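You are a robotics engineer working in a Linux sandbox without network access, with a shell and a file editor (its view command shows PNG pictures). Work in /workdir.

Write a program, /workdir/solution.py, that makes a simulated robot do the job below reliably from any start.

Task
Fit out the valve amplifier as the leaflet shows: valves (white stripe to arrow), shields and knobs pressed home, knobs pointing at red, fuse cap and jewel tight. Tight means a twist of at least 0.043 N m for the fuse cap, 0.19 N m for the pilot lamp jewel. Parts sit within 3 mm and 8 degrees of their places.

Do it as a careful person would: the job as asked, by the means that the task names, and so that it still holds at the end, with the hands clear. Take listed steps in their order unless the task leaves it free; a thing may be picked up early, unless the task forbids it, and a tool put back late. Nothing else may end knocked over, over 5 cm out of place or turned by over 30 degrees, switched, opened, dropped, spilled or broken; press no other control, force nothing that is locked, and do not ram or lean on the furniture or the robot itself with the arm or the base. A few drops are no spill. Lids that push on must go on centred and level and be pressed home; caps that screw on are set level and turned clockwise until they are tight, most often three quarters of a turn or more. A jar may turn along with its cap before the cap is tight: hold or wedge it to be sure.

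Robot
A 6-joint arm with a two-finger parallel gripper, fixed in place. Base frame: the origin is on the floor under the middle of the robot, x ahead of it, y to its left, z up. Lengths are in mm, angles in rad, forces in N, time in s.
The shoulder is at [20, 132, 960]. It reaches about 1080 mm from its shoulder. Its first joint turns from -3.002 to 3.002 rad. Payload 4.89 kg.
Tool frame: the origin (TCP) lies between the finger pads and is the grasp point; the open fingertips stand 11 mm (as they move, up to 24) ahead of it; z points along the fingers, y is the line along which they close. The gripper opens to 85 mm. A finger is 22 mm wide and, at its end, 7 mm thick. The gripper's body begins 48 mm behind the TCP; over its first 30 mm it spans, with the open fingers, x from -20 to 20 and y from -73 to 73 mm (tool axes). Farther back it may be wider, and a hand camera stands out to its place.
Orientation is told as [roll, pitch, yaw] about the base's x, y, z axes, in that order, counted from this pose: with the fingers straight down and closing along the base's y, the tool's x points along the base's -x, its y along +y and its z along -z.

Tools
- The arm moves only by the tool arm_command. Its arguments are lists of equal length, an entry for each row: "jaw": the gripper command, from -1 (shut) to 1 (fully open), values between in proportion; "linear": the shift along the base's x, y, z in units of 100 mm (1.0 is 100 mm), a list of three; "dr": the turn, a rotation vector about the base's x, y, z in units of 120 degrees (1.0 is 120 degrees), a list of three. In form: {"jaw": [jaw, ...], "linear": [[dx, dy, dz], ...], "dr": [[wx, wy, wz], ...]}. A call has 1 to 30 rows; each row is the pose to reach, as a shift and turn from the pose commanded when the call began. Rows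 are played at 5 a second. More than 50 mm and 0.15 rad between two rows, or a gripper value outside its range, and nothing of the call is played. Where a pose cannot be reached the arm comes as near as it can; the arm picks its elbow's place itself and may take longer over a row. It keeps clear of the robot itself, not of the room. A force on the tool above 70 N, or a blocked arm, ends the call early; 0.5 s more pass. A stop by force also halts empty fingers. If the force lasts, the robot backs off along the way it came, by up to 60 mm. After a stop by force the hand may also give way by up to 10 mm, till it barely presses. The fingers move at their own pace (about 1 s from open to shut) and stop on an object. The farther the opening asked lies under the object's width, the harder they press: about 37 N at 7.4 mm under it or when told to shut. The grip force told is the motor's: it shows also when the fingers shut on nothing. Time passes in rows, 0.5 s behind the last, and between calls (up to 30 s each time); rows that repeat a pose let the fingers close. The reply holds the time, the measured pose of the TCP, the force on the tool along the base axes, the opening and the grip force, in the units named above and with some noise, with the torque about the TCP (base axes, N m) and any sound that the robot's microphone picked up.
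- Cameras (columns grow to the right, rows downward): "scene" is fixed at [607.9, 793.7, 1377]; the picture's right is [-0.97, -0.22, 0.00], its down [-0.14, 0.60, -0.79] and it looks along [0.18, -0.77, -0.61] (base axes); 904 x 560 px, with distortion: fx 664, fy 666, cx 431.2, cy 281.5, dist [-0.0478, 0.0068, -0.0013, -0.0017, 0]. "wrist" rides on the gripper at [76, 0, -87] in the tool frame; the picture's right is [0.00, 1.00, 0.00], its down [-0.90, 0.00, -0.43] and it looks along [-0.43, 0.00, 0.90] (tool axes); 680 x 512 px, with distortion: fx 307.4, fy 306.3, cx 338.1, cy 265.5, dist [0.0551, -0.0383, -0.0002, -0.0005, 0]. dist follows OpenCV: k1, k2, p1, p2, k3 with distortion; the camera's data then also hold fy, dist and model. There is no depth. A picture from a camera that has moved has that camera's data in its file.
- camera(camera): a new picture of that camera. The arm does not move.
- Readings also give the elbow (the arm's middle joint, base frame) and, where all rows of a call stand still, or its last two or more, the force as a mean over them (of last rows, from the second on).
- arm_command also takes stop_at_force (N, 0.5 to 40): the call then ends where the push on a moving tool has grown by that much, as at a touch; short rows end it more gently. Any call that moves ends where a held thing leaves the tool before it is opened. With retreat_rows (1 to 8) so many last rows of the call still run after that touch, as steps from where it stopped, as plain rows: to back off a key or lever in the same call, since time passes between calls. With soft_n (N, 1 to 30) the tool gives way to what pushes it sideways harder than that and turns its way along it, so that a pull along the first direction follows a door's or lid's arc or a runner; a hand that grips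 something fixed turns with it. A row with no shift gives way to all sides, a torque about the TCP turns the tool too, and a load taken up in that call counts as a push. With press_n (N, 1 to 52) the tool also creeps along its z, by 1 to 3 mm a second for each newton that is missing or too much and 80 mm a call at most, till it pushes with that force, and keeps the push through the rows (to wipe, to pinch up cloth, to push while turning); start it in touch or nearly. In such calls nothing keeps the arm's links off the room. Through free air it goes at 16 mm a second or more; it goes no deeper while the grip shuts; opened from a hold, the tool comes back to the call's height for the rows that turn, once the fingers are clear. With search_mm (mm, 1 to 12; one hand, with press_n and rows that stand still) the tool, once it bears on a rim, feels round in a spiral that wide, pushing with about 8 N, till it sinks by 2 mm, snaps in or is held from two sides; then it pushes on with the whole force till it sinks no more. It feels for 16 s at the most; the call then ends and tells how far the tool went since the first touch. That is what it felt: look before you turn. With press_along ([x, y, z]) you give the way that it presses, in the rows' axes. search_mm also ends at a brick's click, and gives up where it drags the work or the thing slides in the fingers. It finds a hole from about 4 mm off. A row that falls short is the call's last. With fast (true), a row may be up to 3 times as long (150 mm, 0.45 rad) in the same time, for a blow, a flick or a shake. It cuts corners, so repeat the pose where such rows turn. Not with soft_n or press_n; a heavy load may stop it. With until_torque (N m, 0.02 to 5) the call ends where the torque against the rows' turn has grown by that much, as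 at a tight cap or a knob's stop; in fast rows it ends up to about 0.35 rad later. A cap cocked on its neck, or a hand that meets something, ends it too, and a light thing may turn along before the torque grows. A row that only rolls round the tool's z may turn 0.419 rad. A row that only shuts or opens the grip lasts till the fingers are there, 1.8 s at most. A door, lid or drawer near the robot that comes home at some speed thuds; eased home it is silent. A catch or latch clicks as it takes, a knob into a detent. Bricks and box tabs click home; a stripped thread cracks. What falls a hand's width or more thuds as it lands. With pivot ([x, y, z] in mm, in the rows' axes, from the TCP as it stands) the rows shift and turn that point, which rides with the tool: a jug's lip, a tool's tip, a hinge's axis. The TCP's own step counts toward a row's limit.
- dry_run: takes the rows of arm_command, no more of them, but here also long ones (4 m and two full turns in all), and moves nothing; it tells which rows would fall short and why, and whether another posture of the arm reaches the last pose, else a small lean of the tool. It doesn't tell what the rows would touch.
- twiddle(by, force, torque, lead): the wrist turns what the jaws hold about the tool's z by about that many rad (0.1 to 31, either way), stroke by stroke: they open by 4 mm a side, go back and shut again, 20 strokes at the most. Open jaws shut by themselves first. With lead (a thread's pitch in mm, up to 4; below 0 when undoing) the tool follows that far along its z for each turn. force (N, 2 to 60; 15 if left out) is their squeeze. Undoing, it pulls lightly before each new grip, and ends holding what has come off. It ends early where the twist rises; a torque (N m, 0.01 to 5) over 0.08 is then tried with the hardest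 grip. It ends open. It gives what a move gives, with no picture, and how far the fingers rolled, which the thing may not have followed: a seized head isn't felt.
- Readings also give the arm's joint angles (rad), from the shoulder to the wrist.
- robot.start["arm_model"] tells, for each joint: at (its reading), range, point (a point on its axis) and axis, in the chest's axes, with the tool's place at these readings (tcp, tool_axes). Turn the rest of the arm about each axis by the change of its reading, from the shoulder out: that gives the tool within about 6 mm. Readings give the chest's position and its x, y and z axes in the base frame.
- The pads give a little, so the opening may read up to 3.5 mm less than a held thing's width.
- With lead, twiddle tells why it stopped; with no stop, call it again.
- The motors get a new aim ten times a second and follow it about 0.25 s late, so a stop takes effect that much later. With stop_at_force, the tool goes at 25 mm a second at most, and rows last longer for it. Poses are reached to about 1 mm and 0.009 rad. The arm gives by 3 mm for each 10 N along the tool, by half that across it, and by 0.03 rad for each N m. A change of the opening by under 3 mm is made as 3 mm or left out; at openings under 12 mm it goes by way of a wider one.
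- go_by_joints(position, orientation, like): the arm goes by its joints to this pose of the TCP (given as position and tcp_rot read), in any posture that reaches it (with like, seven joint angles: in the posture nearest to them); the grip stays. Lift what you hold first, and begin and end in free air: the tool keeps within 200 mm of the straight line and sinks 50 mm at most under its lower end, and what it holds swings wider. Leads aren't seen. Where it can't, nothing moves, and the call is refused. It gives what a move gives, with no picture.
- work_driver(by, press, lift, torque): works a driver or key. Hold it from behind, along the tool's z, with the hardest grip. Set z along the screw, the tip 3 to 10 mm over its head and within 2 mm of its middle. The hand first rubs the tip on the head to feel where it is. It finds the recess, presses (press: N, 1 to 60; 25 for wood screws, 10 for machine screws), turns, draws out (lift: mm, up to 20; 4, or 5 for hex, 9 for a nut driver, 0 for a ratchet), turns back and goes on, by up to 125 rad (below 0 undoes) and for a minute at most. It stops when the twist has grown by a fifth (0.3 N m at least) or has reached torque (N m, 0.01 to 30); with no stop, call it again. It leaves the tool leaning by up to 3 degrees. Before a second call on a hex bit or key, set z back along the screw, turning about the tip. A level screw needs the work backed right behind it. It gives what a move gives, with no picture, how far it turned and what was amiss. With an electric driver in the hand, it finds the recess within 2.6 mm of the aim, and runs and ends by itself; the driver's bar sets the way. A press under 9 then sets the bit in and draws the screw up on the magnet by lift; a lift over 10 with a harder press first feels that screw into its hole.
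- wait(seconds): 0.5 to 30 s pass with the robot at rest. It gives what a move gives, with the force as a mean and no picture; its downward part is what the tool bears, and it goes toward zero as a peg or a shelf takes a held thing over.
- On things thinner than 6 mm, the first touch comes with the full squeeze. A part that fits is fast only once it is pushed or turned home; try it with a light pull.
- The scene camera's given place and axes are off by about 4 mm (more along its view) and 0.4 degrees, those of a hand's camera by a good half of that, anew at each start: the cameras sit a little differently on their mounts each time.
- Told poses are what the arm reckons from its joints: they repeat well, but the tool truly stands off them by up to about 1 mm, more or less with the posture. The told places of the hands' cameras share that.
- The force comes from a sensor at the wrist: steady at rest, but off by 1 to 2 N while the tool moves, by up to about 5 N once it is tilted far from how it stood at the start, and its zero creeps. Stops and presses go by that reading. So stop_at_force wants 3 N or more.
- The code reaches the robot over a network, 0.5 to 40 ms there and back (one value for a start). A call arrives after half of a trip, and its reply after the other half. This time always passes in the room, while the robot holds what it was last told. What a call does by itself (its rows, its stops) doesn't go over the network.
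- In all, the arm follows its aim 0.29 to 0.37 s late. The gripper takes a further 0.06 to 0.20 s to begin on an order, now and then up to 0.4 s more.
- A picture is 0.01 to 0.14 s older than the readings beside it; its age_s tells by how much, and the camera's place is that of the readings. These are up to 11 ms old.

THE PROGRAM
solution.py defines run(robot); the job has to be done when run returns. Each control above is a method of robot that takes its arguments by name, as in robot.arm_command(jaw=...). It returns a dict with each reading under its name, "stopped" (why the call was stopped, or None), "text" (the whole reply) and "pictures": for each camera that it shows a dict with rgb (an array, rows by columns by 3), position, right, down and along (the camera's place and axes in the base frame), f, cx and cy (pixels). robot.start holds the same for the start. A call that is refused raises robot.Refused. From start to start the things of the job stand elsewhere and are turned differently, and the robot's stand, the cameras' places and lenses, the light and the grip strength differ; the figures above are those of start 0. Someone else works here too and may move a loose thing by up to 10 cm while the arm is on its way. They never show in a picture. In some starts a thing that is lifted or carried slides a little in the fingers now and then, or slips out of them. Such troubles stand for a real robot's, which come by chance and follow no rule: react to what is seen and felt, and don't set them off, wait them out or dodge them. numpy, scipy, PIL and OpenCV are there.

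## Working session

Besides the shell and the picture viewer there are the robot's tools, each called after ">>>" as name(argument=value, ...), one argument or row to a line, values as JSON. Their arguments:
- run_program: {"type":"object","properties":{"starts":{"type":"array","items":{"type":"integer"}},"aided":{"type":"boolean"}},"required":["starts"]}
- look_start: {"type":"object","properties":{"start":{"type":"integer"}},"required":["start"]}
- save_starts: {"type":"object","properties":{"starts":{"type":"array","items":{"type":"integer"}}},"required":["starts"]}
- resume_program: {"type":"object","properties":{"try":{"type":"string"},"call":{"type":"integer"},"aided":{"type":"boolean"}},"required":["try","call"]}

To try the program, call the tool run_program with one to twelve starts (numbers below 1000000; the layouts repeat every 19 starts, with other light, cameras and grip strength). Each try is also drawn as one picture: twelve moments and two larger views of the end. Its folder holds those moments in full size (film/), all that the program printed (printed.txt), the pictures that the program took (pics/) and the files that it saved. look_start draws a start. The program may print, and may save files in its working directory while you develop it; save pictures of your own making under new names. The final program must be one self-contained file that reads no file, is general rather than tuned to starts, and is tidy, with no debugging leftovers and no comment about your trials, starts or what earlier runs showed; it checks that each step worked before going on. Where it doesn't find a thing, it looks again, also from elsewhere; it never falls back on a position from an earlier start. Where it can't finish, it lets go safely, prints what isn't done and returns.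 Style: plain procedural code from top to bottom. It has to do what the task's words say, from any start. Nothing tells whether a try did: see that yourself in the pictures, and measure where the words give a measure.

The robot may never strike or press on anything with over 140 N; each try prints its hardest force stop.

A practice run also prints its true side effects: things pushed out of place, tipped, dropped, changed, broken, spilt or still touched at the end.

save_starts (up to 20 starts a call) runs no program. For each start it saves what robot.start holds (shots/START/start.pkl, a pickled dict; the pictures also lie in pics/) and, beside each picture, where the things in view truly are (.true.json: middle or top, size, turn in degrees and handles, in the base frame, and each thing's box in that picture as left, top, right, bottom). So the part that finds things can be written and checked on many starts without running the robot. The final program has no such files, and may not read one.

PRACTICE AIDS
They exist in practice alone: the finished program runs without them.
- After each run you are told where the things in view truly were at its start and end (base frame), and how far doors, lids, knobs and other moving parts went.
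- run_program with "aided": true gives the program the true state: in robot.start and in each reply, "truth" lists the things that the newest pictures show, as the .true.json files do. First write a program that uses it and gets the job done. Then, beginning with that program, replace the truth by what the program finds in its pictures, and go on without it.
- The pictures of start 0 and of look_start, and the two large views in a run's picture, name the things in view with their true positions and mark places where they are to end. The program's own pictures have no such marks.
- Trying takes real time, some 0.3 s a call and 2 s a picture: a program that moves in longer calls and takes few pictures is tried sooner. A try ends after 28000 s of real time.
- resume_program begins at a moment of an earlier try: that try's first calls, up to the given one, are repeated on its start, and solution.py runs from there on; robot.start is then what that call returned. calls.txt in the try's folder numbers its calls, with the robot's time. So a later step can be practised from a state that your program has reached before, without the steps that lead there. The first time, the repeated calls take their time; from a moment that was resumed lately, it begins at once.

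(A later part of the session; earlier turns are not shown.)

```bash
cd /workdir && cat src/a_head.py src/c_motion.py src/u_run.py; cat dev/f.sh
```

```text
"""Fits out the valve amplifier in the order of its leaflet.

Lengths are in mm, angles in rad, forces in N. Poses are 4 x 4 matrices in the robot's base frame.
A part's own frame stands at its foot with z along its axis; a valve's stripe lies towards -y and a
knob points towards +y. The chassis frame lies in the middle of the deck, with the controls at -y.
"""
from types import SimpleNamespace as Record

import cv2
import numpy as np
from scipy import ndimage
from scipy.optimize import least_squares
from scipy.spatial import cKDTree
from scipy.spatial.transform import Rotation

# ---------------------------------------------------------------- the things of the job

BENCH = 740.0
DECK = BENCH + 55
BLOCK_TOP = BENCH + 20
BLOCK_HOLES = (-120, -60, 0, 60, 120)
PINS = 13.5
VALVES = ("preamp valve", "power valve", "rectifier valve")
KEYED = VALVES + ("knob",)
SMALL = ("fuse", "fuse cap", "jewel", "knob")

# outline: (height, radius) from the foot up.  width: between the pads.  hold: height at which the tool's
# axis crosses the part's.  low: lowest height for the fingertips.  entry: height above home at which the part
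# rests once it has found its hole.  rise: height above home at which it hangs free.  push: force that seats it.
KINDS = {
    "preamp valve": Record(outline=[(0, 15.75), (18, 15.75), (18.1, 14), (46, 14), (52, 10), (54.5, 3)],
                           width=28, hold=35, low=20, entry=11.5, rise=27, push=27),
    "power valve": Record(outline=[(0, 15.75), (18, 15.75), (18.1, 14.75), (64, 14.75), (70, 10), (72.5, 3)],
                          width=29.5, hold=44, low=26, entry=11.5, rise=27, push=27),
    "rectifier valve": Record(outline=[(0, 15.75), (18, 15.75), (18.1, 14.75), (50, 19.5), (70, 14), (80, 13), (88, 4)],
                              width=38, hold=50, low=33, entry=11.5, rise=27, push=27),
    "shield": Record(outline=[(0, 20), (60, 20), (66, 17.5)], width=40, hold=46, low=28, entry=12, rise=64, push=25),
    "fuse": Record(outline=[(0, 3.15), (32, 3.15)], width=6.3, hold=20, low=21, entry=7, rise=25, push=0),
    "jewel": Record(outline=[(0, 9.75), (9, 9.75), (14, 7), (17, 2)], width=19.5, hold=6, low=1.5, entry=4, rise=16, push=0),
    "fuse cap": Record(outline=[(0, 9.5), (16, 9.5)], width=19, hold=10, low=2.5, entry=5, rise=18, push=0),
    "knob": Record(outline=[(0, 13), (16, 13)], width=14.4, hold=11, low=4.5, entry=8, rise=18, push=22),
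}

# The leaflet's steps: what goes in, and where its foot ends in the chassis frame.
STEPS = (
    ("preamp valve", (-145, 0, 4)), ("preamp valve", (-75, 0, 4)),
    ("shield", (-145, 0, 1)), ("shield", (-75, 0, 1)),
    ("power valve", (-5, 0, 4)), ("power valve", (60, 0, 4)),
    ("rectifier valve", (135, 0, 4)),
    ("fuse", (135, -60, -1)), ("fuse cap", (135, -60, 13)), ("jewel", (65, -60, 3)),
    ("knob", (-140, -60, 4)), ("knob", (-75, -60, 4)), ("knob", (-10, -60, 4)),
)
TIGHT = {"fuse cap": 0.043, "jewel": 0.19}

# ---------------------------------------------------------------- geometry

UP = np.array([0.0, 0.0, 1.0])
FINGERS_DOWN = np.diag([-1.0, 1.0, -1.0, 1.0])
FIRST_JOINT = np.array([60.0, 0.0, 960.0])
WRIST_CAMERA = (75.7, 0.0, -87.0)


def shift(x, y, z):
    pose = np.eye(4)
    pose[:3, 3] = x, y, z
    return pose


def turn(x, y, z):
    pose = np.eye(4)
    pose[:3, :3] = cv2.Rodrigues(np.array([x, y, z], float))[0]
    return pose


def raised(pose, by):
    return shift(0, 0, by) @ pose


def inverse(pose):
    return np.linalg.inv(pose)


def placed(pose, points):
    return np.asarray(points, float) @ pose[:3, :3].T + pose[:3, 3]


def nudged(pose, by):
    """The pose shifted by by[:3] and turned about its own origin by by[3:], both in base axes."""
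    result = turn(*by[3:]) @ pose
    result[:3, 3] = pose[:3, 3] + by[:3]
    return result


def difference(start, end):
    """The nudge that takes start to end."""
    return np.r_[end[:3, 3] - start[:3, 3], Rotation.from_matrix(end[:3, :3] @ start[:3, :3].T).as_rotvec()]


def length(vector):
    return np.linalg.norm(vector, axis=-1)


def unit(vector):
    return vector / np.maximum(length(vector), 1e-9)[..., None]


def wrapped(angle):
    return (angle + np.pi) % (2 * np.pi) - np.pi


def heading(vector):
    return np.arctan2(vector[1], vector[0])


def outward(point):
    """The level direction from the robot to a point."""
    return unit((point - FIRST_JOINT) * (1, 1, 0))


def swing(axis):
    """The shortest rotation vector that takes the vertical to this axis."""
    return unit(np.cross(UP, axis)) * np.arccos(np.clip(axis[2], -1, 1))


def tilt_of(pose):
    return np.arccos(np.clip(pose[2, 2], -1, 1))


def stands(pose):
    return pose[2, 2] > 0.999


def ring(radius, height, count):
    angles = np.arange(count) * 2 * np.pi / count
    return np.c_[radius * np.cos(angles), radius * np.sin(angles), np.full(count, float(height))]


def lattice(xs, ys, zs):
    return np.stack(np.meshgrid(xs, ys, zs, indexing="ij"), -1).reshape(-1, 3).astype(float)


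# ---------------------------------------------------------------- moving the arm

def measured(job):
    pose = shift(*job.reply["position"])
    pose[:3, :3] = Rotation.from_euler("xyz", job.reply["tcp_rot"]).as_matrix()
    return pose @ FINGERS_DOWN


def felt(job):
    """The force and the torque on the tool, counted from the last reading in free air."""
    return np.r_[job.reply["force"], job.reply["torque"]] - job.tare


def play(job, poses, widths=None, **options):
    """Plays the poses as rows. Tells whether all of them were played."""
    widths = [job.width] * len(poses) if widths is None else widths
    for first in range(0, len(poses), 21):
        rows = np.array([difference(job.aim, pose) for pose in poses[first:first + 21]])
        last = first + len(rows) - 1
        job.reply = job.robot.arm_command(
            jaw=[float(width) / 42.5 - 1 for width in widths[first:last + 1]], linear=(rows[:, :3] / 100).tolist(),
            dr=(rows[:, 3:] / np.radians(120)).tolist(), **options)
        job.heard += job.reply["text"]
        job.aim, job.width = poses[last], widths[last]
        error = difference(job.aim, measured(job))
        cut_short = job.reply["stopped"] or "out of reach" in job.reply["text"]
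        drifted = length(felt(job)[:3]) < 3 and (length(error[:3]) > 1 or length(error[3:]) > 0.01)
        if cut_short or drifted or "press_n" in options:
            job.aim = measured(job)
        if cut_short:
            return False
    return True


def line(start, end, step=40.0):
    """Evenly spaced poses from start (left out) to end."""
    whole = difference(start, end)
    count = int(max(length(whole[:3]) / step, length(whole[3:]) / 0.13)) + 1
    return [nudged(start, whole * k / count) for k in range(1, count + 1)]


def move(job, pose, step=40.0, **options):
    return play(job, line(job.aim, pose, step) + [pose], **options)


def set_fingers(job, width):
    play(job, [job.aim], [width])


def within_reach(tool):
    """The pose, leant outward and drawn in by as little as lets the arm reach it."""
    out = outward(tool[:3, 3])
    for _ in range(100):
        if arm_posture(tool).spare >= 3:
            break
        tool = nudged(tool, np.r_[-0.5 * out, 0.005 * np.cross(out, UP)])
    return tool


def off_wall(job, tool):
    """The pose, shifted by as much as keeps the wrist clear of the wall."""
    x, y, _ = placed(inverse(job.wall), arm_posture(tool).links).T
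    gap = np.min(y - np.interp(x, *WALL_PROFILE)) - 85
    return shift(*job.wall[:3, 1] * max(-1.2 * gap, 0)) @ tool


def crossing(start, end):
    """Poses from start to end that turn the way round which the last joint allows."""
    tilts = [swing(-pose[:3, 2]) for pose in (start, end)]
    first, last = (heading((turn(*-tilt) @ pose @ FINGERS_DOWN)[:, 0]) for tilt, pose in zip(tilts, (start, end)))
    step, lean, short = end[:3, 3] - start[:3, 3], tilts[1] - tilts[0], wrapped(last - first)
    ways = []
    for roll in (short, short - np.copysign(2 * np.pi, short)):
        count = int(max(length(step) / 40, (length(lean) + abs(roll)) / 0.125)) + 1
        ways.append([within_reach(shift(*(start[:3, 3] + s * step)) @ turn(*(tilts[0] + s * lean))
                                  @ turn(0, 0, first + s * roll) @ FINGERS_DOWN) for s in np.linspace(0, 1, count + 1)])
    return min(ways, key=lambda way: np.abs(np.diff([arm_posture(pose).roll for pose in way])).sum())


def travel(job, goal, width=None):
    """Goes up, across and down to a pose, no higher than it takes to keep well clear of everything."""
    points = obstacles(job, job.held)
    width = job.width if width is None else width
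    widest = span(job.held) if job.held else max(width, job.width)
    lowest = max(job.aim[2, 3], goal[2, 3])
    for height in np.arange(lowest, max(lowest, 1010) + 1, 15):
        way = crossing(raised(job.aim, height - job.aim[2, 3]), raised(goal, height - goal[2, 3]))
        if all(clearance(points, pose, widest, job.held) > 18 for a, b in zip(way, way[1:]) for pose in [a] + line(a, b, 22)):
            break
    lift = line(job.aim, way[0], 25)
    poses = lift + [pose for a, b in zip([way[0]] + way, way + [way[-1]]) for pose in line(a, b, 48)]
    poses = [within_reach(pose) for pose in poses + line(way[-1], goal, 25) + [goal]]
    arrived = play(job, poses, [job.width] * len(lift) + [width] * (len(poses) - len(lift)))
    if arrived and length(job.reply["force"]) < 9:
        job.tare = job.tare + felt(job)
    return arrived


# ---------------------------------------------------------------- the job

def run(robot):
    """Finds everything, fits the parts one by one, and ends with the hand clear. All that is known is kept in job."""
    job = Record(robot=robot, reply=robot.start, width=85, held=None, heard="", tare=np.zeros(6), mount=np.zeros(6),
                 chassis=shift(2000, 0, DECK), bench=None, blocks=[], loose=[], fitted=[], clutter=np.zeros((0, 3)),
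                 wall=NO_WALL, clear_deck=None, dropped=None, upset=set(VALVES), surveys=0, sweeps=0, misses=[],
                 in_doubt=True, pull=0)
    job.aim = measured(job)
    try:
        if survey(job):
            home = job.chassis
            bring_within_reach(job)
            for kind, place in STEPS:
                if not carry_out(job, kind, place):
                    break
            if not push_chassis_back(job, home):
                print("Not done: the chassis isn't back in its place.")
            travel(job, within_reach(job.bench @ shift(-260, 0, 260) @ FINGERS_DOWN), 85)
        else:
            print("The chassis can't be found.")
    except robot.Refused as refusal:
        print("The robot refused a move:", refusal)
        if job.held:
            put_down(job, [])
    for number, (kind, _) in enumerate(STEPS, 1):
        if number > len(job.fitted):
            print(f"Not done: part {number} of {len(STEPS)}, a {kind}.")
f () 
{ 
    sed 's/the force on the tool changed by as much a/FORCE/; s/stopped in row/st/; s/mean force/mF/; s/, /,/g' runs/$1/log.txt | awk -v a=$2 -v b=$3 '{t=$1+0} t>0{on=(t>=a&&t<=b)} on' | grep -v '^>> locate' | cut -c1-${4:-175}
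}
```

View /workdir/runs/034_start132/film.png

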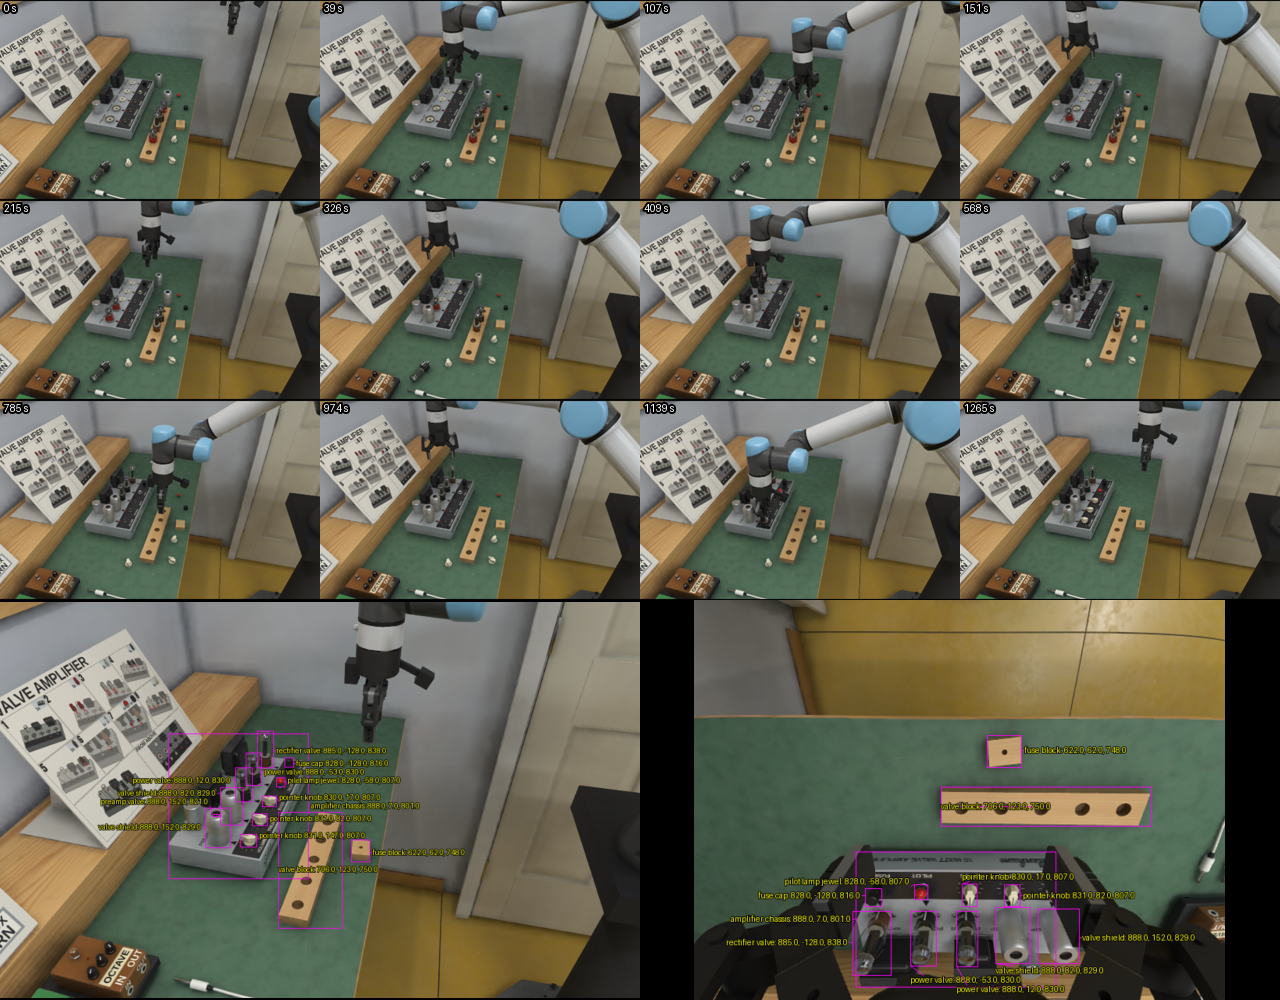

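View /workdir/runs/034_start137/film.png

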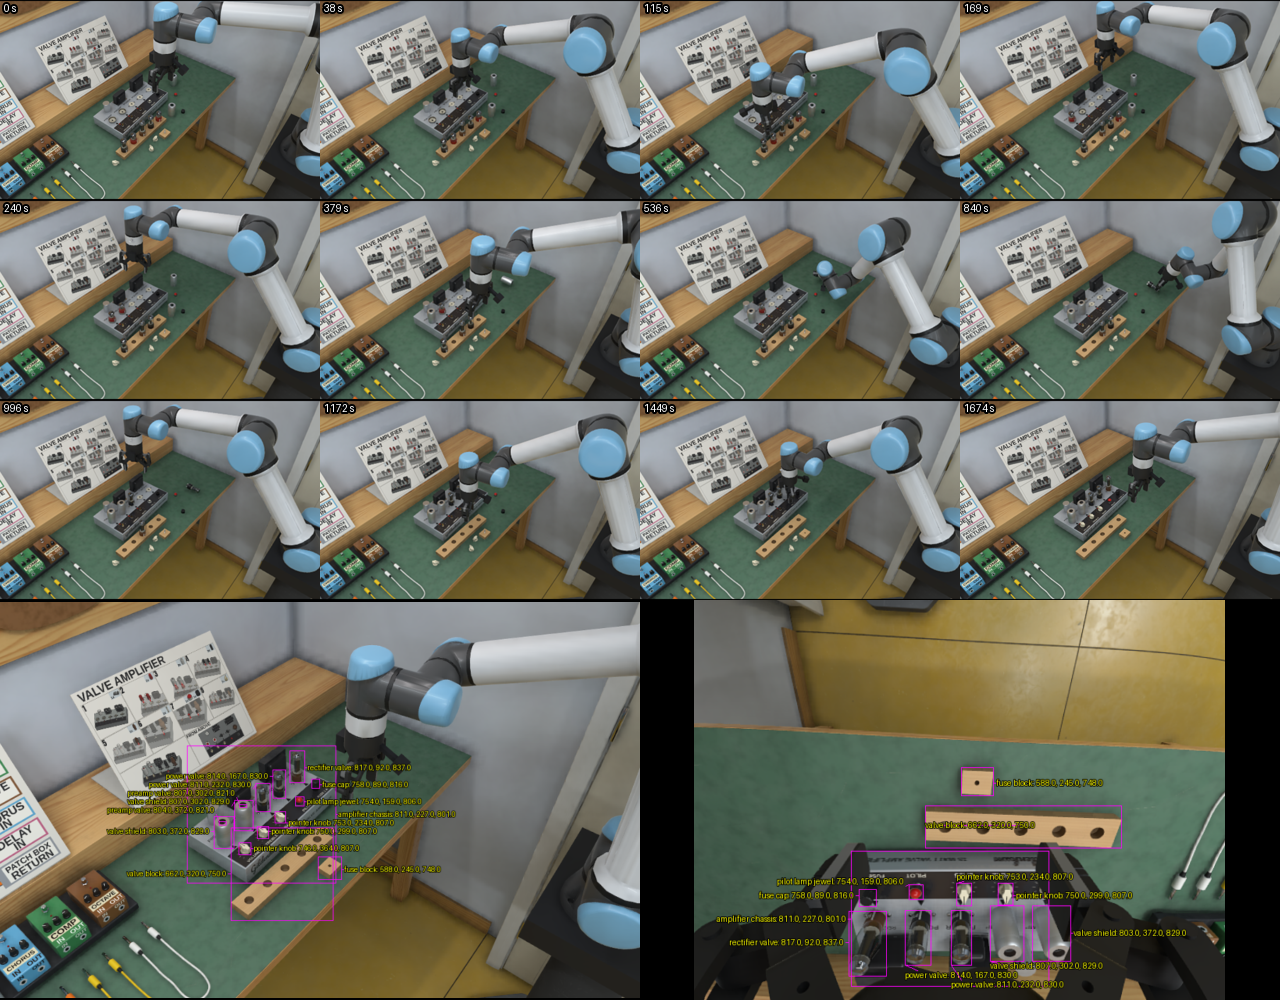

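```bash
cd /workdir; head -5 runs/034_start132/calls.txt | cut -c1-300; for s in 129 130 131 132 133 134 135 136 137 138; do echo == $s; grep -n -i -E "left|leaves|slip|thud|slid|drop|crack" runs/034_start$s/calls.txt | cut -c1-220; done
```

```text
1 0.1 s camera
2 8.2 s arm_command
3 8.2 s camera
4 11.8 s arm_command
5 11.8 s camera
== 129
== 130
== 131
== 132
== 133
== 134
== 135
== 136
== 137
== 138
```

```bash
cd /workdir && cat src/b_room.py src/g_looking.py
```

```text
# ---------------------------------------------------------------- reach and clearance

# The wall's frame stands on the bench in the middle of the mat's right-hand end, with y pointing out of the wall.
# Its profile, as x and y, allows for the door frame that stands out of it in front of the bench.
WALL_PROFILE = (-480, -280), (130, 0)
WALL_POINTS = [(x, np.interp(x, *WALL_PROFILE), z) for x in range(-700, 301, 25) for z in range(0, 501, 25)]
# Behind the mat runs a shelf on which the leaflet leans back; its profile is given as x and z.
SHELF_FRONT = 237
SHELF_PROFILE = [(SHELF_FRONT + 0.58 * max(z - 90, 0), z) for z in range(0, 361, 18)]
ROOM_POINTS = np.array(WALL_POINTS + [(x, y, z) for x, z in SHELF_PROFILE for y in range(0, 1301, 15)])
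NO_WALL = shift(0, -3000, BENCH)


def arm_posture(tool):
    """Reach to spare, the last joint's angle, and points along the wrist's links."""
    along = tool[:3, 2]
    wrist = tool[:3, 3] - 242 * along
    x, y, _ = wrist - FIRST_JOINT
    first = np.arctan2(y, x) - np.arcsin(min(134 / np.hypot(x, y), 1))
    side = np.array([-np.sin(first), np.cos(first), 0])
    link = unit(np.cross(side, along))
    forearm = wrist + 100 * link - 134 * side
    stretch = length(forearm - FIRST_JOINT)
    roll = np.arctan2(-link @ tool[:3, 1], link @ tool[:3, 0])
    return Record(spare=min(817 - stretch, stretch - 260), roll=roll,
                  links=np.array([wrist, wrist + 100 * link, forearm + 67 * side, forearm]))


def fingertip(width):
    """How far the fingertips stand ahead of the TCP at this opening."""
    return np.interp(width, (30, 40, 60, 85), (24, 22.3, 18.6, 11))


def hand_boxes(width):
    """The half of the hand at +y as rounded boxes in the tool frame: middles, half sizes and radii."""
    tip, pad = fingertip(width), width / 2
    knuckle = 62 + width / 8
    boxes = np.array([
        (-11, 11, pad, pad + 8, tip - 20, tip, 0),
        (-11, 11, pad, pad + 15, tip - 38, tip - 20, 0),
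        (-14, 14, pad, pad + 31, -80, tip - 38, 0),
        (-20, 20, 0, pad + 25, -80, tip - 45, 0),
        (-14, 14, 0, knuckle, -95, tip - 68, 0),
        (-30, 30, 0, 40, -100, -72, 0),
        (0, 0, 0, 0, -240, -105, 41),
        (-55, -38, 0, 20, -122, -84, 0),
        (30, 100, 0, 15, -122, -80, 0)], float)
    return (boxes[:, 1:6:2] + boxes[:, 0:6:2]) / 2, (boxes[:, 1:6:2] - boxes[:, 0:6:2]) / 2, boxes[:, 6]


def clearance(points, tool, width, load=None):
    """The gap, up to 30 mm, between the points and the hand, its wrist and the part that it carries."""
    middles, halves, radii = hand_boxes(width)
    local = placed(inverse(tool), points)
    local[:, 1] = np.abs(local[:, 1])
    near = local[(np.abs(local[:, 0] - 22) < 108) & (local[:, 1] < 103) & (local[:, 2] < 54)]
    gaps = [30.0, np.min(length(np.maximum(np.abs(near[:, None] - middles) - halves, 0)) - radii, initial=30)]
    slope = tool[2, :3] * (1, 0, 1) - np.abs(tool[2, :3]) * (0, 1, 0)
    above_bench = tool[2, 3] + middles @ slope - halves @ np.abs(slope) - radii - BENCH
    gaps += [above_bench[1:].min(), 12 * above_bench[0]]
    for link in arm_posture(tool).links:
        high = points[points[:, 2] > link[2] - 92]
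        gaps += [np.min(length(high - link), initial=92) - 62, link[2] - 62 - BENCH]
    if load is not None:
        outline = np.array(KINDS[load.kind].outline)
        local = placed(load.grasp @ inverse(tool), points)
        below = np.maximum(-PINS * (load.kind in VALVES) - local[:, 2], local[:, 2] - outline[-1, 0])
        beside = length(local[:, :2]) - outline[:, 1].max()
        gaps.append(np.hypot(np.maximum(below, 0), np.maximum(beside, 0)).min())
    return np.min(gaps)


def box_points(x0, x1, y0, y1, z0, z1):
    """Points on the top and the sides of a box."""
    points = lattice(*(np.linspace(a, b, int((b - a) / 7) + 2) for a, b in ((x0, x1), (y0, y1), (z0, z1))))
    return points[np.isin(points[:, 0], (x0, x1)) | np.isin(points[:, 1], (y0, y1)) | (points[:, 2] == z1)]


def round_points(outline):
    """Points on the top and the side of a turned shape."""
    heights, radii = np.transpose(outline)
    levels = np.linspace(heights[0], heights[-1], int(np.ptp(heights) / 6) + 2)
    return np.vstack([ring(np.interp(z, heights, radii), z, 16) for z in levels] + [ring(radii[-1] / 2, heights[-1], 6)])


def chassis_points():
    """Points on the bare chassis: its case and transformers, all that stands up from the deck, and the deck's edge."""
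    posts = [(-110, 68, 16, 50), (-145, 0, 17.5, 9), (-75, 0, 17.5, 9), (135, -60, 5, 9), (65, -60, 3, 9),
             (-140, -60, 1, 12), (-75, -60, 1, 12), (-10, -60, 1, 12)]
    boxes = [(-180, 180, -95, 95, -55, -9), (72, 158, 57, 79, 0, 67), (80, 150, 44, 92, 0, 59),
             (-54, 14, 57, 79, 0, 53), (-47, 7, 44, 92, 0, 47)]
    return np.vstack([box_points(*box) for box in boxes]
                     + [round_points([(0, radius), (top, radius)]) + (x, y, 0) for x, y, radius, top in posts]
                     + [lattice(np.linspace(-180, 180, 70), (-95, 95), 0), lattice((-180, 180), np.linspace(-95, 95, 38), 0)])


def obstacles(job, but=None):
    """Points on everything that stands on the bench."""
    clouds = [job.clutter, placed(job.chassis, chassis_points()), placed(job.wall, ROOM_POINTS)]
    for block in job.blocks:
        corners = corners_of(block.kind)
        clouds.append(placed(block.pose, box_points(*np.c_[corners.min(0), corners.max(0)].ravel())))
    for part in job.loose:
        if part is not but:
            clouds.append(placed(part.pose, round_points(KINDS[part.kind].outline)))
    for kind, place in job.fitted:
        clouds.append(placed(job.chassis, round_points(KINDS[kind].outline) + place))
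    return np.vstack(clouds)


# ---------------------------------------------------------------- choosing a grasp

GRASP_TURNS = np.radians(np.arange(0, 360, 10))
UPRIGHT_TILTS = np.radians([0, 5, -5, 10, -10, 14, -14, 18, -18, 21, -21, 24, -24, 27, -27, 30, -30])
SIDE_TILTS = np.radians(np.arange(-150, 151, 7.5))
OPEN_BY = 14
# A valve's glass has sixteen faces, and it readily rolls in the fingers unless the pads lie on two of them.
FACET = np.pi / 8


def grasp_pose(kind, about, tilt):
    """The tool's pose in a standing part's frame: turned about the part's axis, then tilted about the closing line."""
    shape = KINDS[kind]
    if kind in VALVES:
        about = (np.floor(about / FACET) + 0.5) * FACET
    depth = (shape.hold - shape.low - 11 * abs(np.sin(tilt))) / np.cos(tilt)
    return (shift(0, 0, shape.hold) @ turn(0, 0, about) @ turn(0, tilt, 0) @ FINGERS_DOWN
            @ shift(0, 0, depth - fingertip(shape.width)))


def side_grasp_pose(part, about, tilt, slide):
    """The same for a fallen part, slid along its axis and raised till the fingertips are off the floor."""
    hold, depth = KINDS[part.kind].hold + slide, 2 if part.kind in SMALL else 6
    lean = np.copysign(tilt_of(part.pose), tilt)
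    sag = depth * np.cos(tilt - lean) + 11 * abs(np.sin(tilt - lean))
    lift = max(part.floor + 1.2 + sag - placed(part.pose, (0, 0, hold))[2], 0)
    return (shift(0, 0, hold) @ turn(0, 0, about) @ turn(0, lean, 0) @ shift(0, 0, lift) @ turn(0, tilt - lean, 0)
            @ FINGERS_DOWN @ shift(0, 0, depth - fingertip(span(part))))


def span(part):
    """How wide the part is between the pads."""
    return 28 if part.kind == "knob" and not stands(part.pose) else KINDS[part.kind].width


def backed_off(tool, by):
    """The tool drawn back as nearly upward as the plane of its pads allows."""
    return shift(*(by * unit(UP - tool[2, 1] * tool[:3, 1]))) @ tool


def pose_cost(points, tool, width, rise):
    """How awkward it is to work at this pose and up to rise above it; infinite where it can't be done."""
    low, high = arm_posture(tool), arm_posture(raised(tool, rise))
    spare = min(low.spare, high.spare)
    if spare < 4 or abs(low.roll) > 2.97 or tool[2, 2] > -0.3:
        return np.inf
    gap = clearance(points, tool, width)
    if gap < 3:
        return np.inf
    return ((max(0, 1 - spare / 25) * 2) ** 2 + (max(0, 1 - gap / 14) * 3) ** 2 + 8 * abs(tool[2, 1])
            + max(0, abs(low.roll) - 2.7) * 2 + abs(low.roll) / 20)


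def arrival_costs(points, kind, goal, grasps):
    """How awkward it is to bring a part to the goal by each of a round of grasps, with room to turn one that screws on."""
    costs = [pose_cost(points, goal @ grasp, KINDS[kind].width + 9, KINDS[kind].rise) for grasp in grasps]
    return np.mean([np.roll(costs, k) for k in ((-2, -1, 0, 1, 2) if kind in TIGHT else (0,))], axis=0)


def plan_grasp(job, part, goals, keyed, slide=0):
    """The best way to take a part to one of the goals, or None. Unless it is keyed, it may arrive turned about its axis."""
    points, best = obstacles(job, part), None
    upright, handiest = stands(part.pose), np.mean([tilt_of(pose) for pose in [part.pose] + goals[:1]])
    for tilt in UPRIGHT_TILTS if upright else sorted(SIDE_TILTS, key=lambda tilt: abs(abs(tilt) - handiest)):
        start = np.full(len(GRASP_TURNS), 4 * abs(abs(tilt) - handiest) + abs(slide) / 30)
        if best is not None and start[0] >= best.cost:
            break
        if part.kind == "knob" and upright:
            askew = np.abs(np.cos(GRASP_TURNS))
            start += np.where(askew > (0.01 if keyed else 0.7), np.inf, 15 * askew)
        if part.kind in VALVES and keyed:
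            start += np.maximum(np.abs(wrapped(GRASP_TURNS - np.pi / 2)) - 0.15, 0) ** 2 * 5
        grasps = [grasp_pose(part.kind, about, tilt) if upright else side_grasp_pose(part, about, tilt, slide)
                  for about in GRASP_TURNS]
        for i in np.flatnonzero(np.isfinite(start)):
            start[i] += pose_cost(points, part.pose @ grasps[i], span(part) + OPEN_BY, 25)
        for goal in goals if np.isfinite(start).any() else ():
            end = arrival_costs(points, part.kind, goal, grasps)
            i, j = [np.argmin(start + end)] * 2 if keyed else (np.argmin(start), np.argmin(end))
            if start[i] + end[j] < (np.inf if best is None else best.cost):
                best = Record(cost=start[i] + end[j], grasp=grasps[i], goal=goal @ grasps[j] @ inverse(grasps[i]))
    return best


# ---------------------------------------------------------------- looking round

# Where the hand stops to look: x, y and z in the bench frame, its roll and its outward lean.
BENCH_STOPS = ((-260, 260, 260, 0, 0), (-340, 0, 200, 0, 0.3), (-260, -260, 260, 0, 0),
               (-90, -260, 260, 0, 0), (-90, 0, 260, 0, 0), (-90, 260, 260, 0, 0))
DECK_STOPS = ((-40, 60, 200, -2, 0), (-40, 40, 180, -1, 0), (-60, 0, 180, 0, 0), (-40, -40, 180, 1, 0), (-40, -60, 200, 2, 0))
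WATCH_STOPS = ((10, 50, 235, -2, 0), (-15, 100, 245, 0, 0), (-15, -100, 245, 0, 0), (10, -50, 235, 2, 0))
# A shield's top and a fuse cap's foot are a ring round a dark hole: a radius in each, and their least contrast.
RINGED = {"shield": (7, 14.5, 2), "fuse cap": (2, 6, 1.3)}


def look_from(job, stops, offset=(0, 0, 0)):
    views = []
    for *place, roll, lean in stops:
        tool = off_wall(job, job.bench @ shift(*np.add(place, offset)) @ turn(0, 0, roll) @ turn(0, -lean, 0) @ FINGERS_DOWN)
        out = outward(tool[:3, 3])
        travel(job, within_reach(shift(*out * min(850 - out @ (tool[:3, 3] - FIRST_JOINT), 0)) @ tool), 85)
        views.append(take_picture(job))
    return views


def watch_deck(job):
    """Views of the whole deck, always from the same places over it."""
    views = look_from(job, WATCH_STOPS, placed(inverse(job.bench), job.chassis[:3, 3]) * (1, 1, 0))
    for view in views:
        view.deck = view.matrix @ job.chassis[:, [0, 1, 3]]
    return views


def find_chassis(job):
    """Finds the chassis, first with the fixed camera, else from high over the bench. Gives the views from all stops."""
    for bearing in (None, 0, 0.6, -0.6):
        if bearing is not None:
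            travel(job, turn(0, 0, bearing) @ shift(600, 0, 1100) @ FINGERS_DOWN, 85)
        for camera in ("scene",) if bearing is None else ("wrist", "scene"):
            pose = spot_chassis(take_picture(job, camera))
            if pose is not None:
                job.chassis = pose
                job.bench, (job.mat, job.scenery) = bench_frame(job), np.zeros((2, *BENCH_SHEET.shape[:2]), bool)
                views = look_from(job, BENCH_STOPS)
                if locate_chassis(job, views, (28, 8)) >= 6:
                    find_wall(job, views)
                    views += look_from(job, DECK_STOPS)
                    return views if locate_chassis(job, views, (8, 3, 3), True) >= 12 else None
    return None


def survey(job):
    """Finds everything on the bench afresh, and again from elsewhere if some is missing. Tells whether the chassis is there."""
    for _ in range(2):
        views = None
        if job.bench is not None:
            job.surveys += 1
            views = look_from(job, BENCH_STOPS, (30 * np.cos(2.4 * job.surveys), 60 * np.sin(2.4 * job.surveys), 0))
            views += look_from(job, DECK_STOPS[1:4])
            if locate_chassis(job, views, (16, 3)) < 6:
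                views = None
        views = views or find_chassis(job)
        if not views:
            return False
        job.blocks, job.loose, job.in_doubt = [], [], False
        views = views[:len(BENCH_STOPS)]
        map_mat(job, views)
        find_things(job, views)
        map_clutter(job, views)
        if all_found(job):
            break
        job.upset |= {kind for kind in KINDS if missing(job, kind)}
    for part in job.loose:
        if part.kind in VALVES and stands(part.pose):
            part.pose = part.pose @ turn(0, 0, stripe_angle(job, part, part.pose, views, 180) or 0)
    return True


def look_at(job, point, bearing, offset):
    """A picture of a point from that far short of right above it, looking along the bearing as nearly as there is room."""
    points, sight = obstacles(job), shift(*point) @ turn(0, 0, bearing)
    tools = [within_reach(off_wall(job, sight @ turn(0, 0, off) @ shift(WRIST_CAMERA[0] - offset, 0, height) @ FINGERS_DOWN))
             for height in (90, 110, 130, 155, 180) for off in (0, 0.25, -0.25) + (0.9, -0.9, 1.6, -1.6) * (height > 130)]
    roomiest = max(tools, key=lambda tool: clearance(points, tool, 75))
    handy = (tool for tool in tools if pose_cost(points, tool, 75, 0) < 5 and clearance(points, tool, 75) > 15)
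    travel(job, next(handy, roomiest), 75)
    return take_picture(job)


def sighted(job, part, views):
    """The part's pose as the views show it, or None if the last of them doesn't show the part where it was."""
    things = known_things(job, part)
    pose = match(cut_outs(views, things, part.kind, part.pose, 12), part.kind, part.pose, part.floor, 1.5, 0.08)
    _, body, rim = agreement(cut_outs(views[-1:], things, part.kind, pose, 12), part.kind, pose)
    if body * rim < 0.2 or length(pose[:3, 3] - part.pose[:3, 3]) > (9 if stands(pose) else 18):
        job.in_doubt = True
        if part.handled:
            job.upset.add(part.kind)
        return None
    return pose


def still_there(job, part):
    """Whether a new picture shows the part where it was. Of a fuse in its block, the block is the easier to see."""
    if part.floor == DECK or not stands(part.pose) and missed_at(job, middle_of(part)):
        return True
    if part.kind == "fuse" and BENCH < part.floor < BLOCK_TOP:
        part = next(block for block in job.blocks if block.kind == "fuse block")
    return sighted(job, part, [take_picture(job)]) is not None


def end_for_end(part):
    """The part's pose, were it the other way round."""
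    middle = shift(0, 0, KINDS[part.kind].outline[-1][0] / 2)
    return part.pose @ middle @ turn(0, np.pi, 0) @ inverse(middle)


def shows_top(part):
    """Whether the last view, from above a hollow part that stands on end, shows its top."""
    view, end = part.views[-1], shift(*part.pose[:2, 3], part.floor + KINDS[part.kind].outline[-1][0])
    *radii, contrast = RINGED[part.kind]
    (inner, outer), _ = sampled(view, view.rgb[..., 1], placed(end, [ring(radius, 0, 24) for radius in radii]))
    return (np.median(outer - contrast * inner) > 0) == (part.kind == "shield")


def by_its_ribs(cap):
    """The fuse cap's pose by the last view, from above: lying along its ribs if they show, else standing."""
    view, spot = cap.views[-1], shift(*placed(cap.pose, (0, 0, 8))[:2], cap.floor + 17)
    shade, _ = sampled(view, np.log(view.rgb[..., 1] + 10), placed(spot, sheet(5, 5, 0.5)))
    along_y, along_x = np.gradient(shade)
    ribs = np.mean((along_x + 1j * along_y) ** 2)
    stance = turn(0, 0, np.angle(-ribs) / 2) @ turn(0, LYING_TILT[cap.kind] * (abs(ribs) > 0.002), 0)
    as_thought = abs(stance[:3, 2] @ cap.pose[:3, 2]) > 0.99
    return cap.pose if as_thought else resting(cap.kind, spot @ stance @ shift(0, 0, -8), cap.floor)


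def look_closely(job, part):
    """Refines a part's pose from right above it, and from both ends if it has fallen. Tells whether it is still there."""
    middle = middle_of(part)
    fallen = not part.handled and (not stands(part.pose) or part.kind in job.upset & set(SMALL) and part.floor == BENCH)
    ends = (0, np.pi) if fallen and part.kind not in VALVES else ()
    part.views = part.views + [look_at(job, middle, heading(part.pose[:, 2]) + end, 40 + 3 * span(part)) for end in ends]
    part.views.append(look_at(job, middle, heading(outward(middle)), 0))
    if fallen:
        part.pose = best_stance(job, part)
    if part.kind in job.upset & {"fuse cap"}:
        part.pose = by_its_ribs(part)
    pose = sighted(job, part, part.views)
    if pose is None:
        job.misses.append(middle)
        return False
    part.pose = pose
    if part.kind in job.upset & set(RINGED) and abs(pose[2, 2]) > 0.999 and stands(pose) != shows_top(part):
        part.pose = end_for_end(part)
    return True


def stripe_angle(job, part, pose, views, within):
    """How far, within so many degrees, the stripe stands round from where the pose has it. None if it doesn't show."""
    signs, _ = stripe_signs(views, known_things(job, part), pose)
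    signs[np.abs(STRIPE_ANGLES) > np.radians(within)] = 0
    if signs.max() < 0.2:
        return None
    peak = STRIPE_ANGLES[np.argmax(signs)]
    offsets = wrapped(STRIPE_ANGLES - peak)
    return peak + np.average(offsets, weights=np.maximum(signs - signs.max() / 3, 0) * (np.abs(offsets) < 0.25))


def find_stripe(job, part):
    """Looks at a standing valve from the sides where its stripe most likely is, till the stripe is seen face on."""
    views, untried = list(part.views), np.ones(len(STRIPE_ANGLES))
    for _ in range(9):
        signs, weights = stripe_signs(views, known_things(job, part), part.pose)
        unseen = ndimage.gaussian_filter1d(np.exp(-3 * weights), 12, mode="wrap")
        side = STRIPE_ANGLES[np.argmax(untried * (np.clip(signs, 0.12, 0.4) + 0.1 * unseen + signs / 100))]
        untried *= np.minimum(np.abs(wrapped(STRIPE_ANGLES - side)) / 0.7, 1)
        pose = part.pose @ turn(0, 0, side)
        views.append(look_at(job, placed(pose, (0, 0, 30)), heading(pose[:, 1]), 106))
        seen = sighted(job, part, views[-1:])
        if seen is None:
            return False
        across = unit(np.cross(UP, (pose - views[-1].pose)[:3, 3]))
        angle = stripe_angle(job, part, shift(*across * (across @ (seen - pose)[:3, 3])) @ pose, views[-1:], 32)
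        if angle is not None:
            part.pose = pose @ turn(0, 0, angle)
            return True
    return False
```

```bash
cd /workdir && cat dev/build.sh; ls dev; echo; cat dev/pairs.py; echo ------; cat dev/drop.py | head -80
```

```text
cd /workdir
if [ "$1" = final ]; then cat src/[a-y]_*.py > solution.py; else cat src/[a-y]_*.py dev/truthlib.py dev/spy.py $1 > solution.py; fi
python -m py_compile solution.py; rm -rf __pycache__; wc -l solution.py
b1.py
ba0.py
base.py
build.sh
c4.npy
cam.py
drop.py
e1.py
e10.py
e11.py
e12.py
e13.py
e14.py
e15.py
e16.py
e17.py
e18.py
e19.py
e2.py
e20.py
e21.py
e22.py
e3.py
e4.py
e5.py
e6.py
e7.py
e8.py
e9.py
ed.py
f.sh
facets.py
hand.py
lg.sh
lib.py
lint.py
log.sh
m1.py
m2.py
mk.py
mont.py
pairs.py
plan.py
sh.py
spy.py
stub.py
t1.py
t10.py
t11.py
t12.py
t13.py
t14.py
t15.py
t16.py
t17.py
t18.py
t19.py
t2.py
t20.py
t21.py
t22.py
t23.py
t24.py
t25.py
t26.py
t27.py
t28.py
t29.py
t3.py
t30.py
t31.py
t32.py
t33.py
t34.py
t35.py
t36.py
t37.py
t38.py
t39.py
t4.py
t40.py
t41.py
t42.py
t43.py
t44.py
t45.py
t46.py
t47.py
t48.py
t49.py
t5.py
t50.py
t51.py
t52.py
t53.py
t54.py
t55.py
t56.py
t57.py
t58.py
t59.py
t6.py
t60.py
t61.py
t62.py
t63.py
t64.py
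t65.py
t66.py
t67.py
t68.py
t69.py
t7.py
t70.py
t8.py
t9.py
t9b.py
truthlib.py
x.py
x1.py
x2.py



_set_fingers, _press_home, _carry_out = set_fingers, press_home, carry_out
def grip(job): return take_picture(job)
def seated(job): return take_picture(job)
def set_fingers(job, width):
    _set_fingers(job, width)
    if width == 0 and who(2) == 'take<fit' and STEPS[len(job.fitted)][0] in VALVES:
        log('GRIPPIC', SPY.n); grip(job)
def press_home(job, goal):
    if job.held.kind in VALVES: log('SEATPIC', SPY.n); seated(job)
    r = _press_home(job, goal)
    if job.held.kind in VALVES: log('HOMEPIC', SPY.n); seated(job)
    return r
def carry_out(job, kind, place):
    return len(job.fitted) < 7 and _carry_out(job, kind, place)
def push_chassis_back(job, home): return True
------

# ---- dev: let parts fall on purpose
CHANCE={'preamp valve':.05,'power valve':.05,'rectifier valve':.05,'shield':.15,'fuse':.85,'fuse cap':.85,'jewel':.6,'knob':.4}
DROP=Record(rng=None,seen=set(),now=False)
_carry=carry
def carry(job,goal):
    if DROP.rng is None: DROP.rng=np.random.default_rng(int(abs(job.robot.start['pictures']['scene']['f'])*100))
    if who(1)=='fit' and len(job.fitted) not in DROP.seen:
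        DROP.seen.add(len(job.fitted)); DROP.now=DROP.rng.random()<CHANCE[job.held.kind]
    return _carry(job,goal)
_play2=play
def wrapper(job,poses,widths=None,**o):
    if not DROP.now: return _play2(job,poses,widths,**o)
    DROP.now=False; over=np.array([floor_under(job,(p@inverse(job.held.grasp))[:3,3])==DECK for p in poses]); w=np.where(over,.7/max(over.sum(),1),.3/max((~over).sum(),1))
    k=max(DROP.rng.choice(len(poses),p=w/w.sum())-1,0); poses=poses[:k+4]; kind=job.held.kind
    _play2(job,poses,[0]*k+[span(job.held)+14]*(len(poses)-k)); _play2(job,[job.aim],[span(job.held)+14]); _play2(job,line(job.aim,within_reach(raised(job.aim,25)))); _play2(job,[job.aim],[0])
    log('NOTE DROP',kind,job.reply['t']); SPY.notes.append('DROP'); return False
play=wrapper
```

```bash
cd /workdir && ls runs/030_start119 runs/033_start119; grep -n -i "rectifier" runs/030_start119/log.txt | cut -c1-200 | head -30
```

```text
runs/030_start119:
calls.txt
film
film.png
log.txt
pics
printed.txt
s000scene.pkl
s001survey.pkl
s002survey.pkl
s003survey.pkl
s004survey.pkl
s005survey.pkl
s006survey.pkl
s007survey.pkl
s008survey.pkl
s009survey.pkl
s010survey.pkl
s011survey.pkl
s012watch.pkl
s013watch.pkl
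s014watch.pkl
s015watch.pkl
s016at.pkl
s017at.pkl
s018close.pkl
s019held.pkl
s020watch.pkl
s021watch.pkl
s022watch.pkl
s023watch.pkl
s024at.pkl
s025at.pkl
s026close.pkl
s027held.pkl
s028watch.pkl
s029watch.pkl
s030watch.pkl
s031watch.pkl
s032at.pkl
s033close.pkl
s034held.pkl
s035watch.pkl
s036watch.pkl
s037watch.pkl
s038watch.pkl
s039at.pkl
s040close.pkl
s041held.pkl
s042watch.pkl
s043watch.pkl
s044watch.pkl
s045watch.pkl
s046at.pkl
s047at.pkl
s048close.pkl
s049held.pkl
s050watch.pkl
s051watch.pkl
s052watch.pkl
s053watch.pkl
s054at.pkl
s055close.pkl
s056at.pkl
s057at.pkl
s058at.pkl
s059at.pkl
s060close.pkl
s061held.pkl
s062watch.pkl
s063watch.pkl
s064watch.pkl
s065watch.pkl
s066at.pkl
s067at.pkl
s068close.pkl
s069held.pkl
s070watch.pkl
s071watch.pkl
s072watch.pkl
s073watch.pkl
s074at.pkl
s075close.pkl
s076held.pkl
s077watch.pkl
s078watch.pkl
s079watch.pkl
s080watch.pkl
s081at.pkl
s082close.pkl
s083held.pkl
s084watch.pkl
s085watch.pkl
s086watch.pkl
s087watch.pkl
s088at.pkl
s089close.pkl
s090held.pkl
s091watch.pkl
s092watch.pkl
s093watch.pkl
s094watch.pkl
s095at.pkl
s096close.pkl
s097held.pkl
s098watch.pkl
s099watch.pkl
s100watch.pkl
s101watch.pkl
s102at.pkl
s103close.pkl
s104held.pkl
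s105watch.pkl
s106watch.pkl
s107watch.pkl
s108watch.pkl
s109at.pkl
s110close.pkl
s111held.pkl
solution.py

runs/033_start119:
calls.txt
film
film.png
log.txt
pics
printed.txt
s000scene.pkl
s001survey.pkl
s002survey.pkl
s003survey.pkl
s004survey.pkl
s005survey.pkl
s006survey.pkl
s007survey.pkl
s008survey.pkl
s009survey.pkl
s010survey.pkl
s011survey.pkl
s012watch.pkl
s013watch.pkl
s014watch.pkl
s015watch.pkl
s016at.pkl
s017at.pkl
s018close.pkl
s019wrist.pkl
s020watch.pkl
s021watch.pkl
s022watch.pkl
s023watch.pkl
s024at.pkl
s025at.pkl
s026close.pkl
s027wrist.pkl
s028watch.pkl
s029watch.pkl
s030watch.pkl
s031watch.pkl
s032at.pkl
s033close.pkl
s034wrist.pkl
s035watch.pkl
s036watch.pkl
s037watch.pkl
s038watch.pkl
s039at.pkl
s040close.pkl
s041wrist.pkl
s042watch.pkl
s043watch.pkl
s044watch.pkl
s045watch.pkl
s046at.pkl
s047at.pkl
s048close.pkl
s049wrist.pkl
s050watch.pkl
s051watch.pkl
s052watch.pkl
s053watch.pkl
s054at.pkl
s055close.pkl
s056at.pkl
s057at.pkl
s058at.pkl
s059at.pkl
s060close.pkl
s061wrist.pkl
s062watch.pkl
s063watch.pkl
s064watch.pkl
s065watch.pkl
s066at.pkl
s067at.pkl
s068close.pkl
s069wrist.pkl
s070at.pkl
s071at.pkl
s072close.pkl
s073wrist.pkl
s074watch.pkl
s075watch.pkl
s076watch.pkl
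s077watch.pkl
s078at.pkl
s079close.pkl
s080wrist.pkl
s081watch.pkl
s082watch.pkl
s083watch.pkl
s084watch.pkl
s085at.pkl
s086close.pkl
s087wrist.pkl
s088watch.pkl
s089watch.pkl
s090watch.pkl
s091watch.pkl
s092at.pkl
s093close.pkl
s094wrist.pkl
s095watch.pkl
s096watch.pkl
s097watch.pkl
s098watch.pkl
s099at.pkl
s100close.pkl
s101survey.pkl
s102survey.pkl
s103survey.pkl
s104survey.pkl
s105survey.pkl
s106survey.pkl
s107survey.pkl
s108survey.pkl
s109survey.pkl
s110at.pkl
s111at.pkl
s112at.pkl
s113close.pkl
s114wrist.pkl
s115watch.pkl
s116watch.pkl
s117watch.pkl
s118watch.pkl
s119at.pkl
s120at.pkl
s121at.pkl
s122close.pkl
s123wrist.pkl
s124watch.pkl
s125watch.pkl
s126watch.pkl
s127watch.pkl
s128at.pkl
s129at.pkl
s130at.pkl
s131close.pkl
s132wrist.pkl
solution.py
33:    rectifier valve [663.9 -29.9 760. ] t0 err [-0.3  0.2 -0.2  0.5  0. ] 0.64
285:===== rectifier valve (135, 0, 4)
297:>> look_closely 0.2s (True, 'rectifier valve [663.5 -29.9 760. ] t0 err [ 0.   0.2 -0.2  0.5  0. ]')
300:>> find_stripe 0.2s (True, 'rectifier valve [663.5 -29.9 760. ] t0 err [ 0.   0.2 -0.2  1.8  0. ]')
311:NOTE inhand rectifier valve [1.7 1.3 0.8 1.6 4.8] 586.4
```

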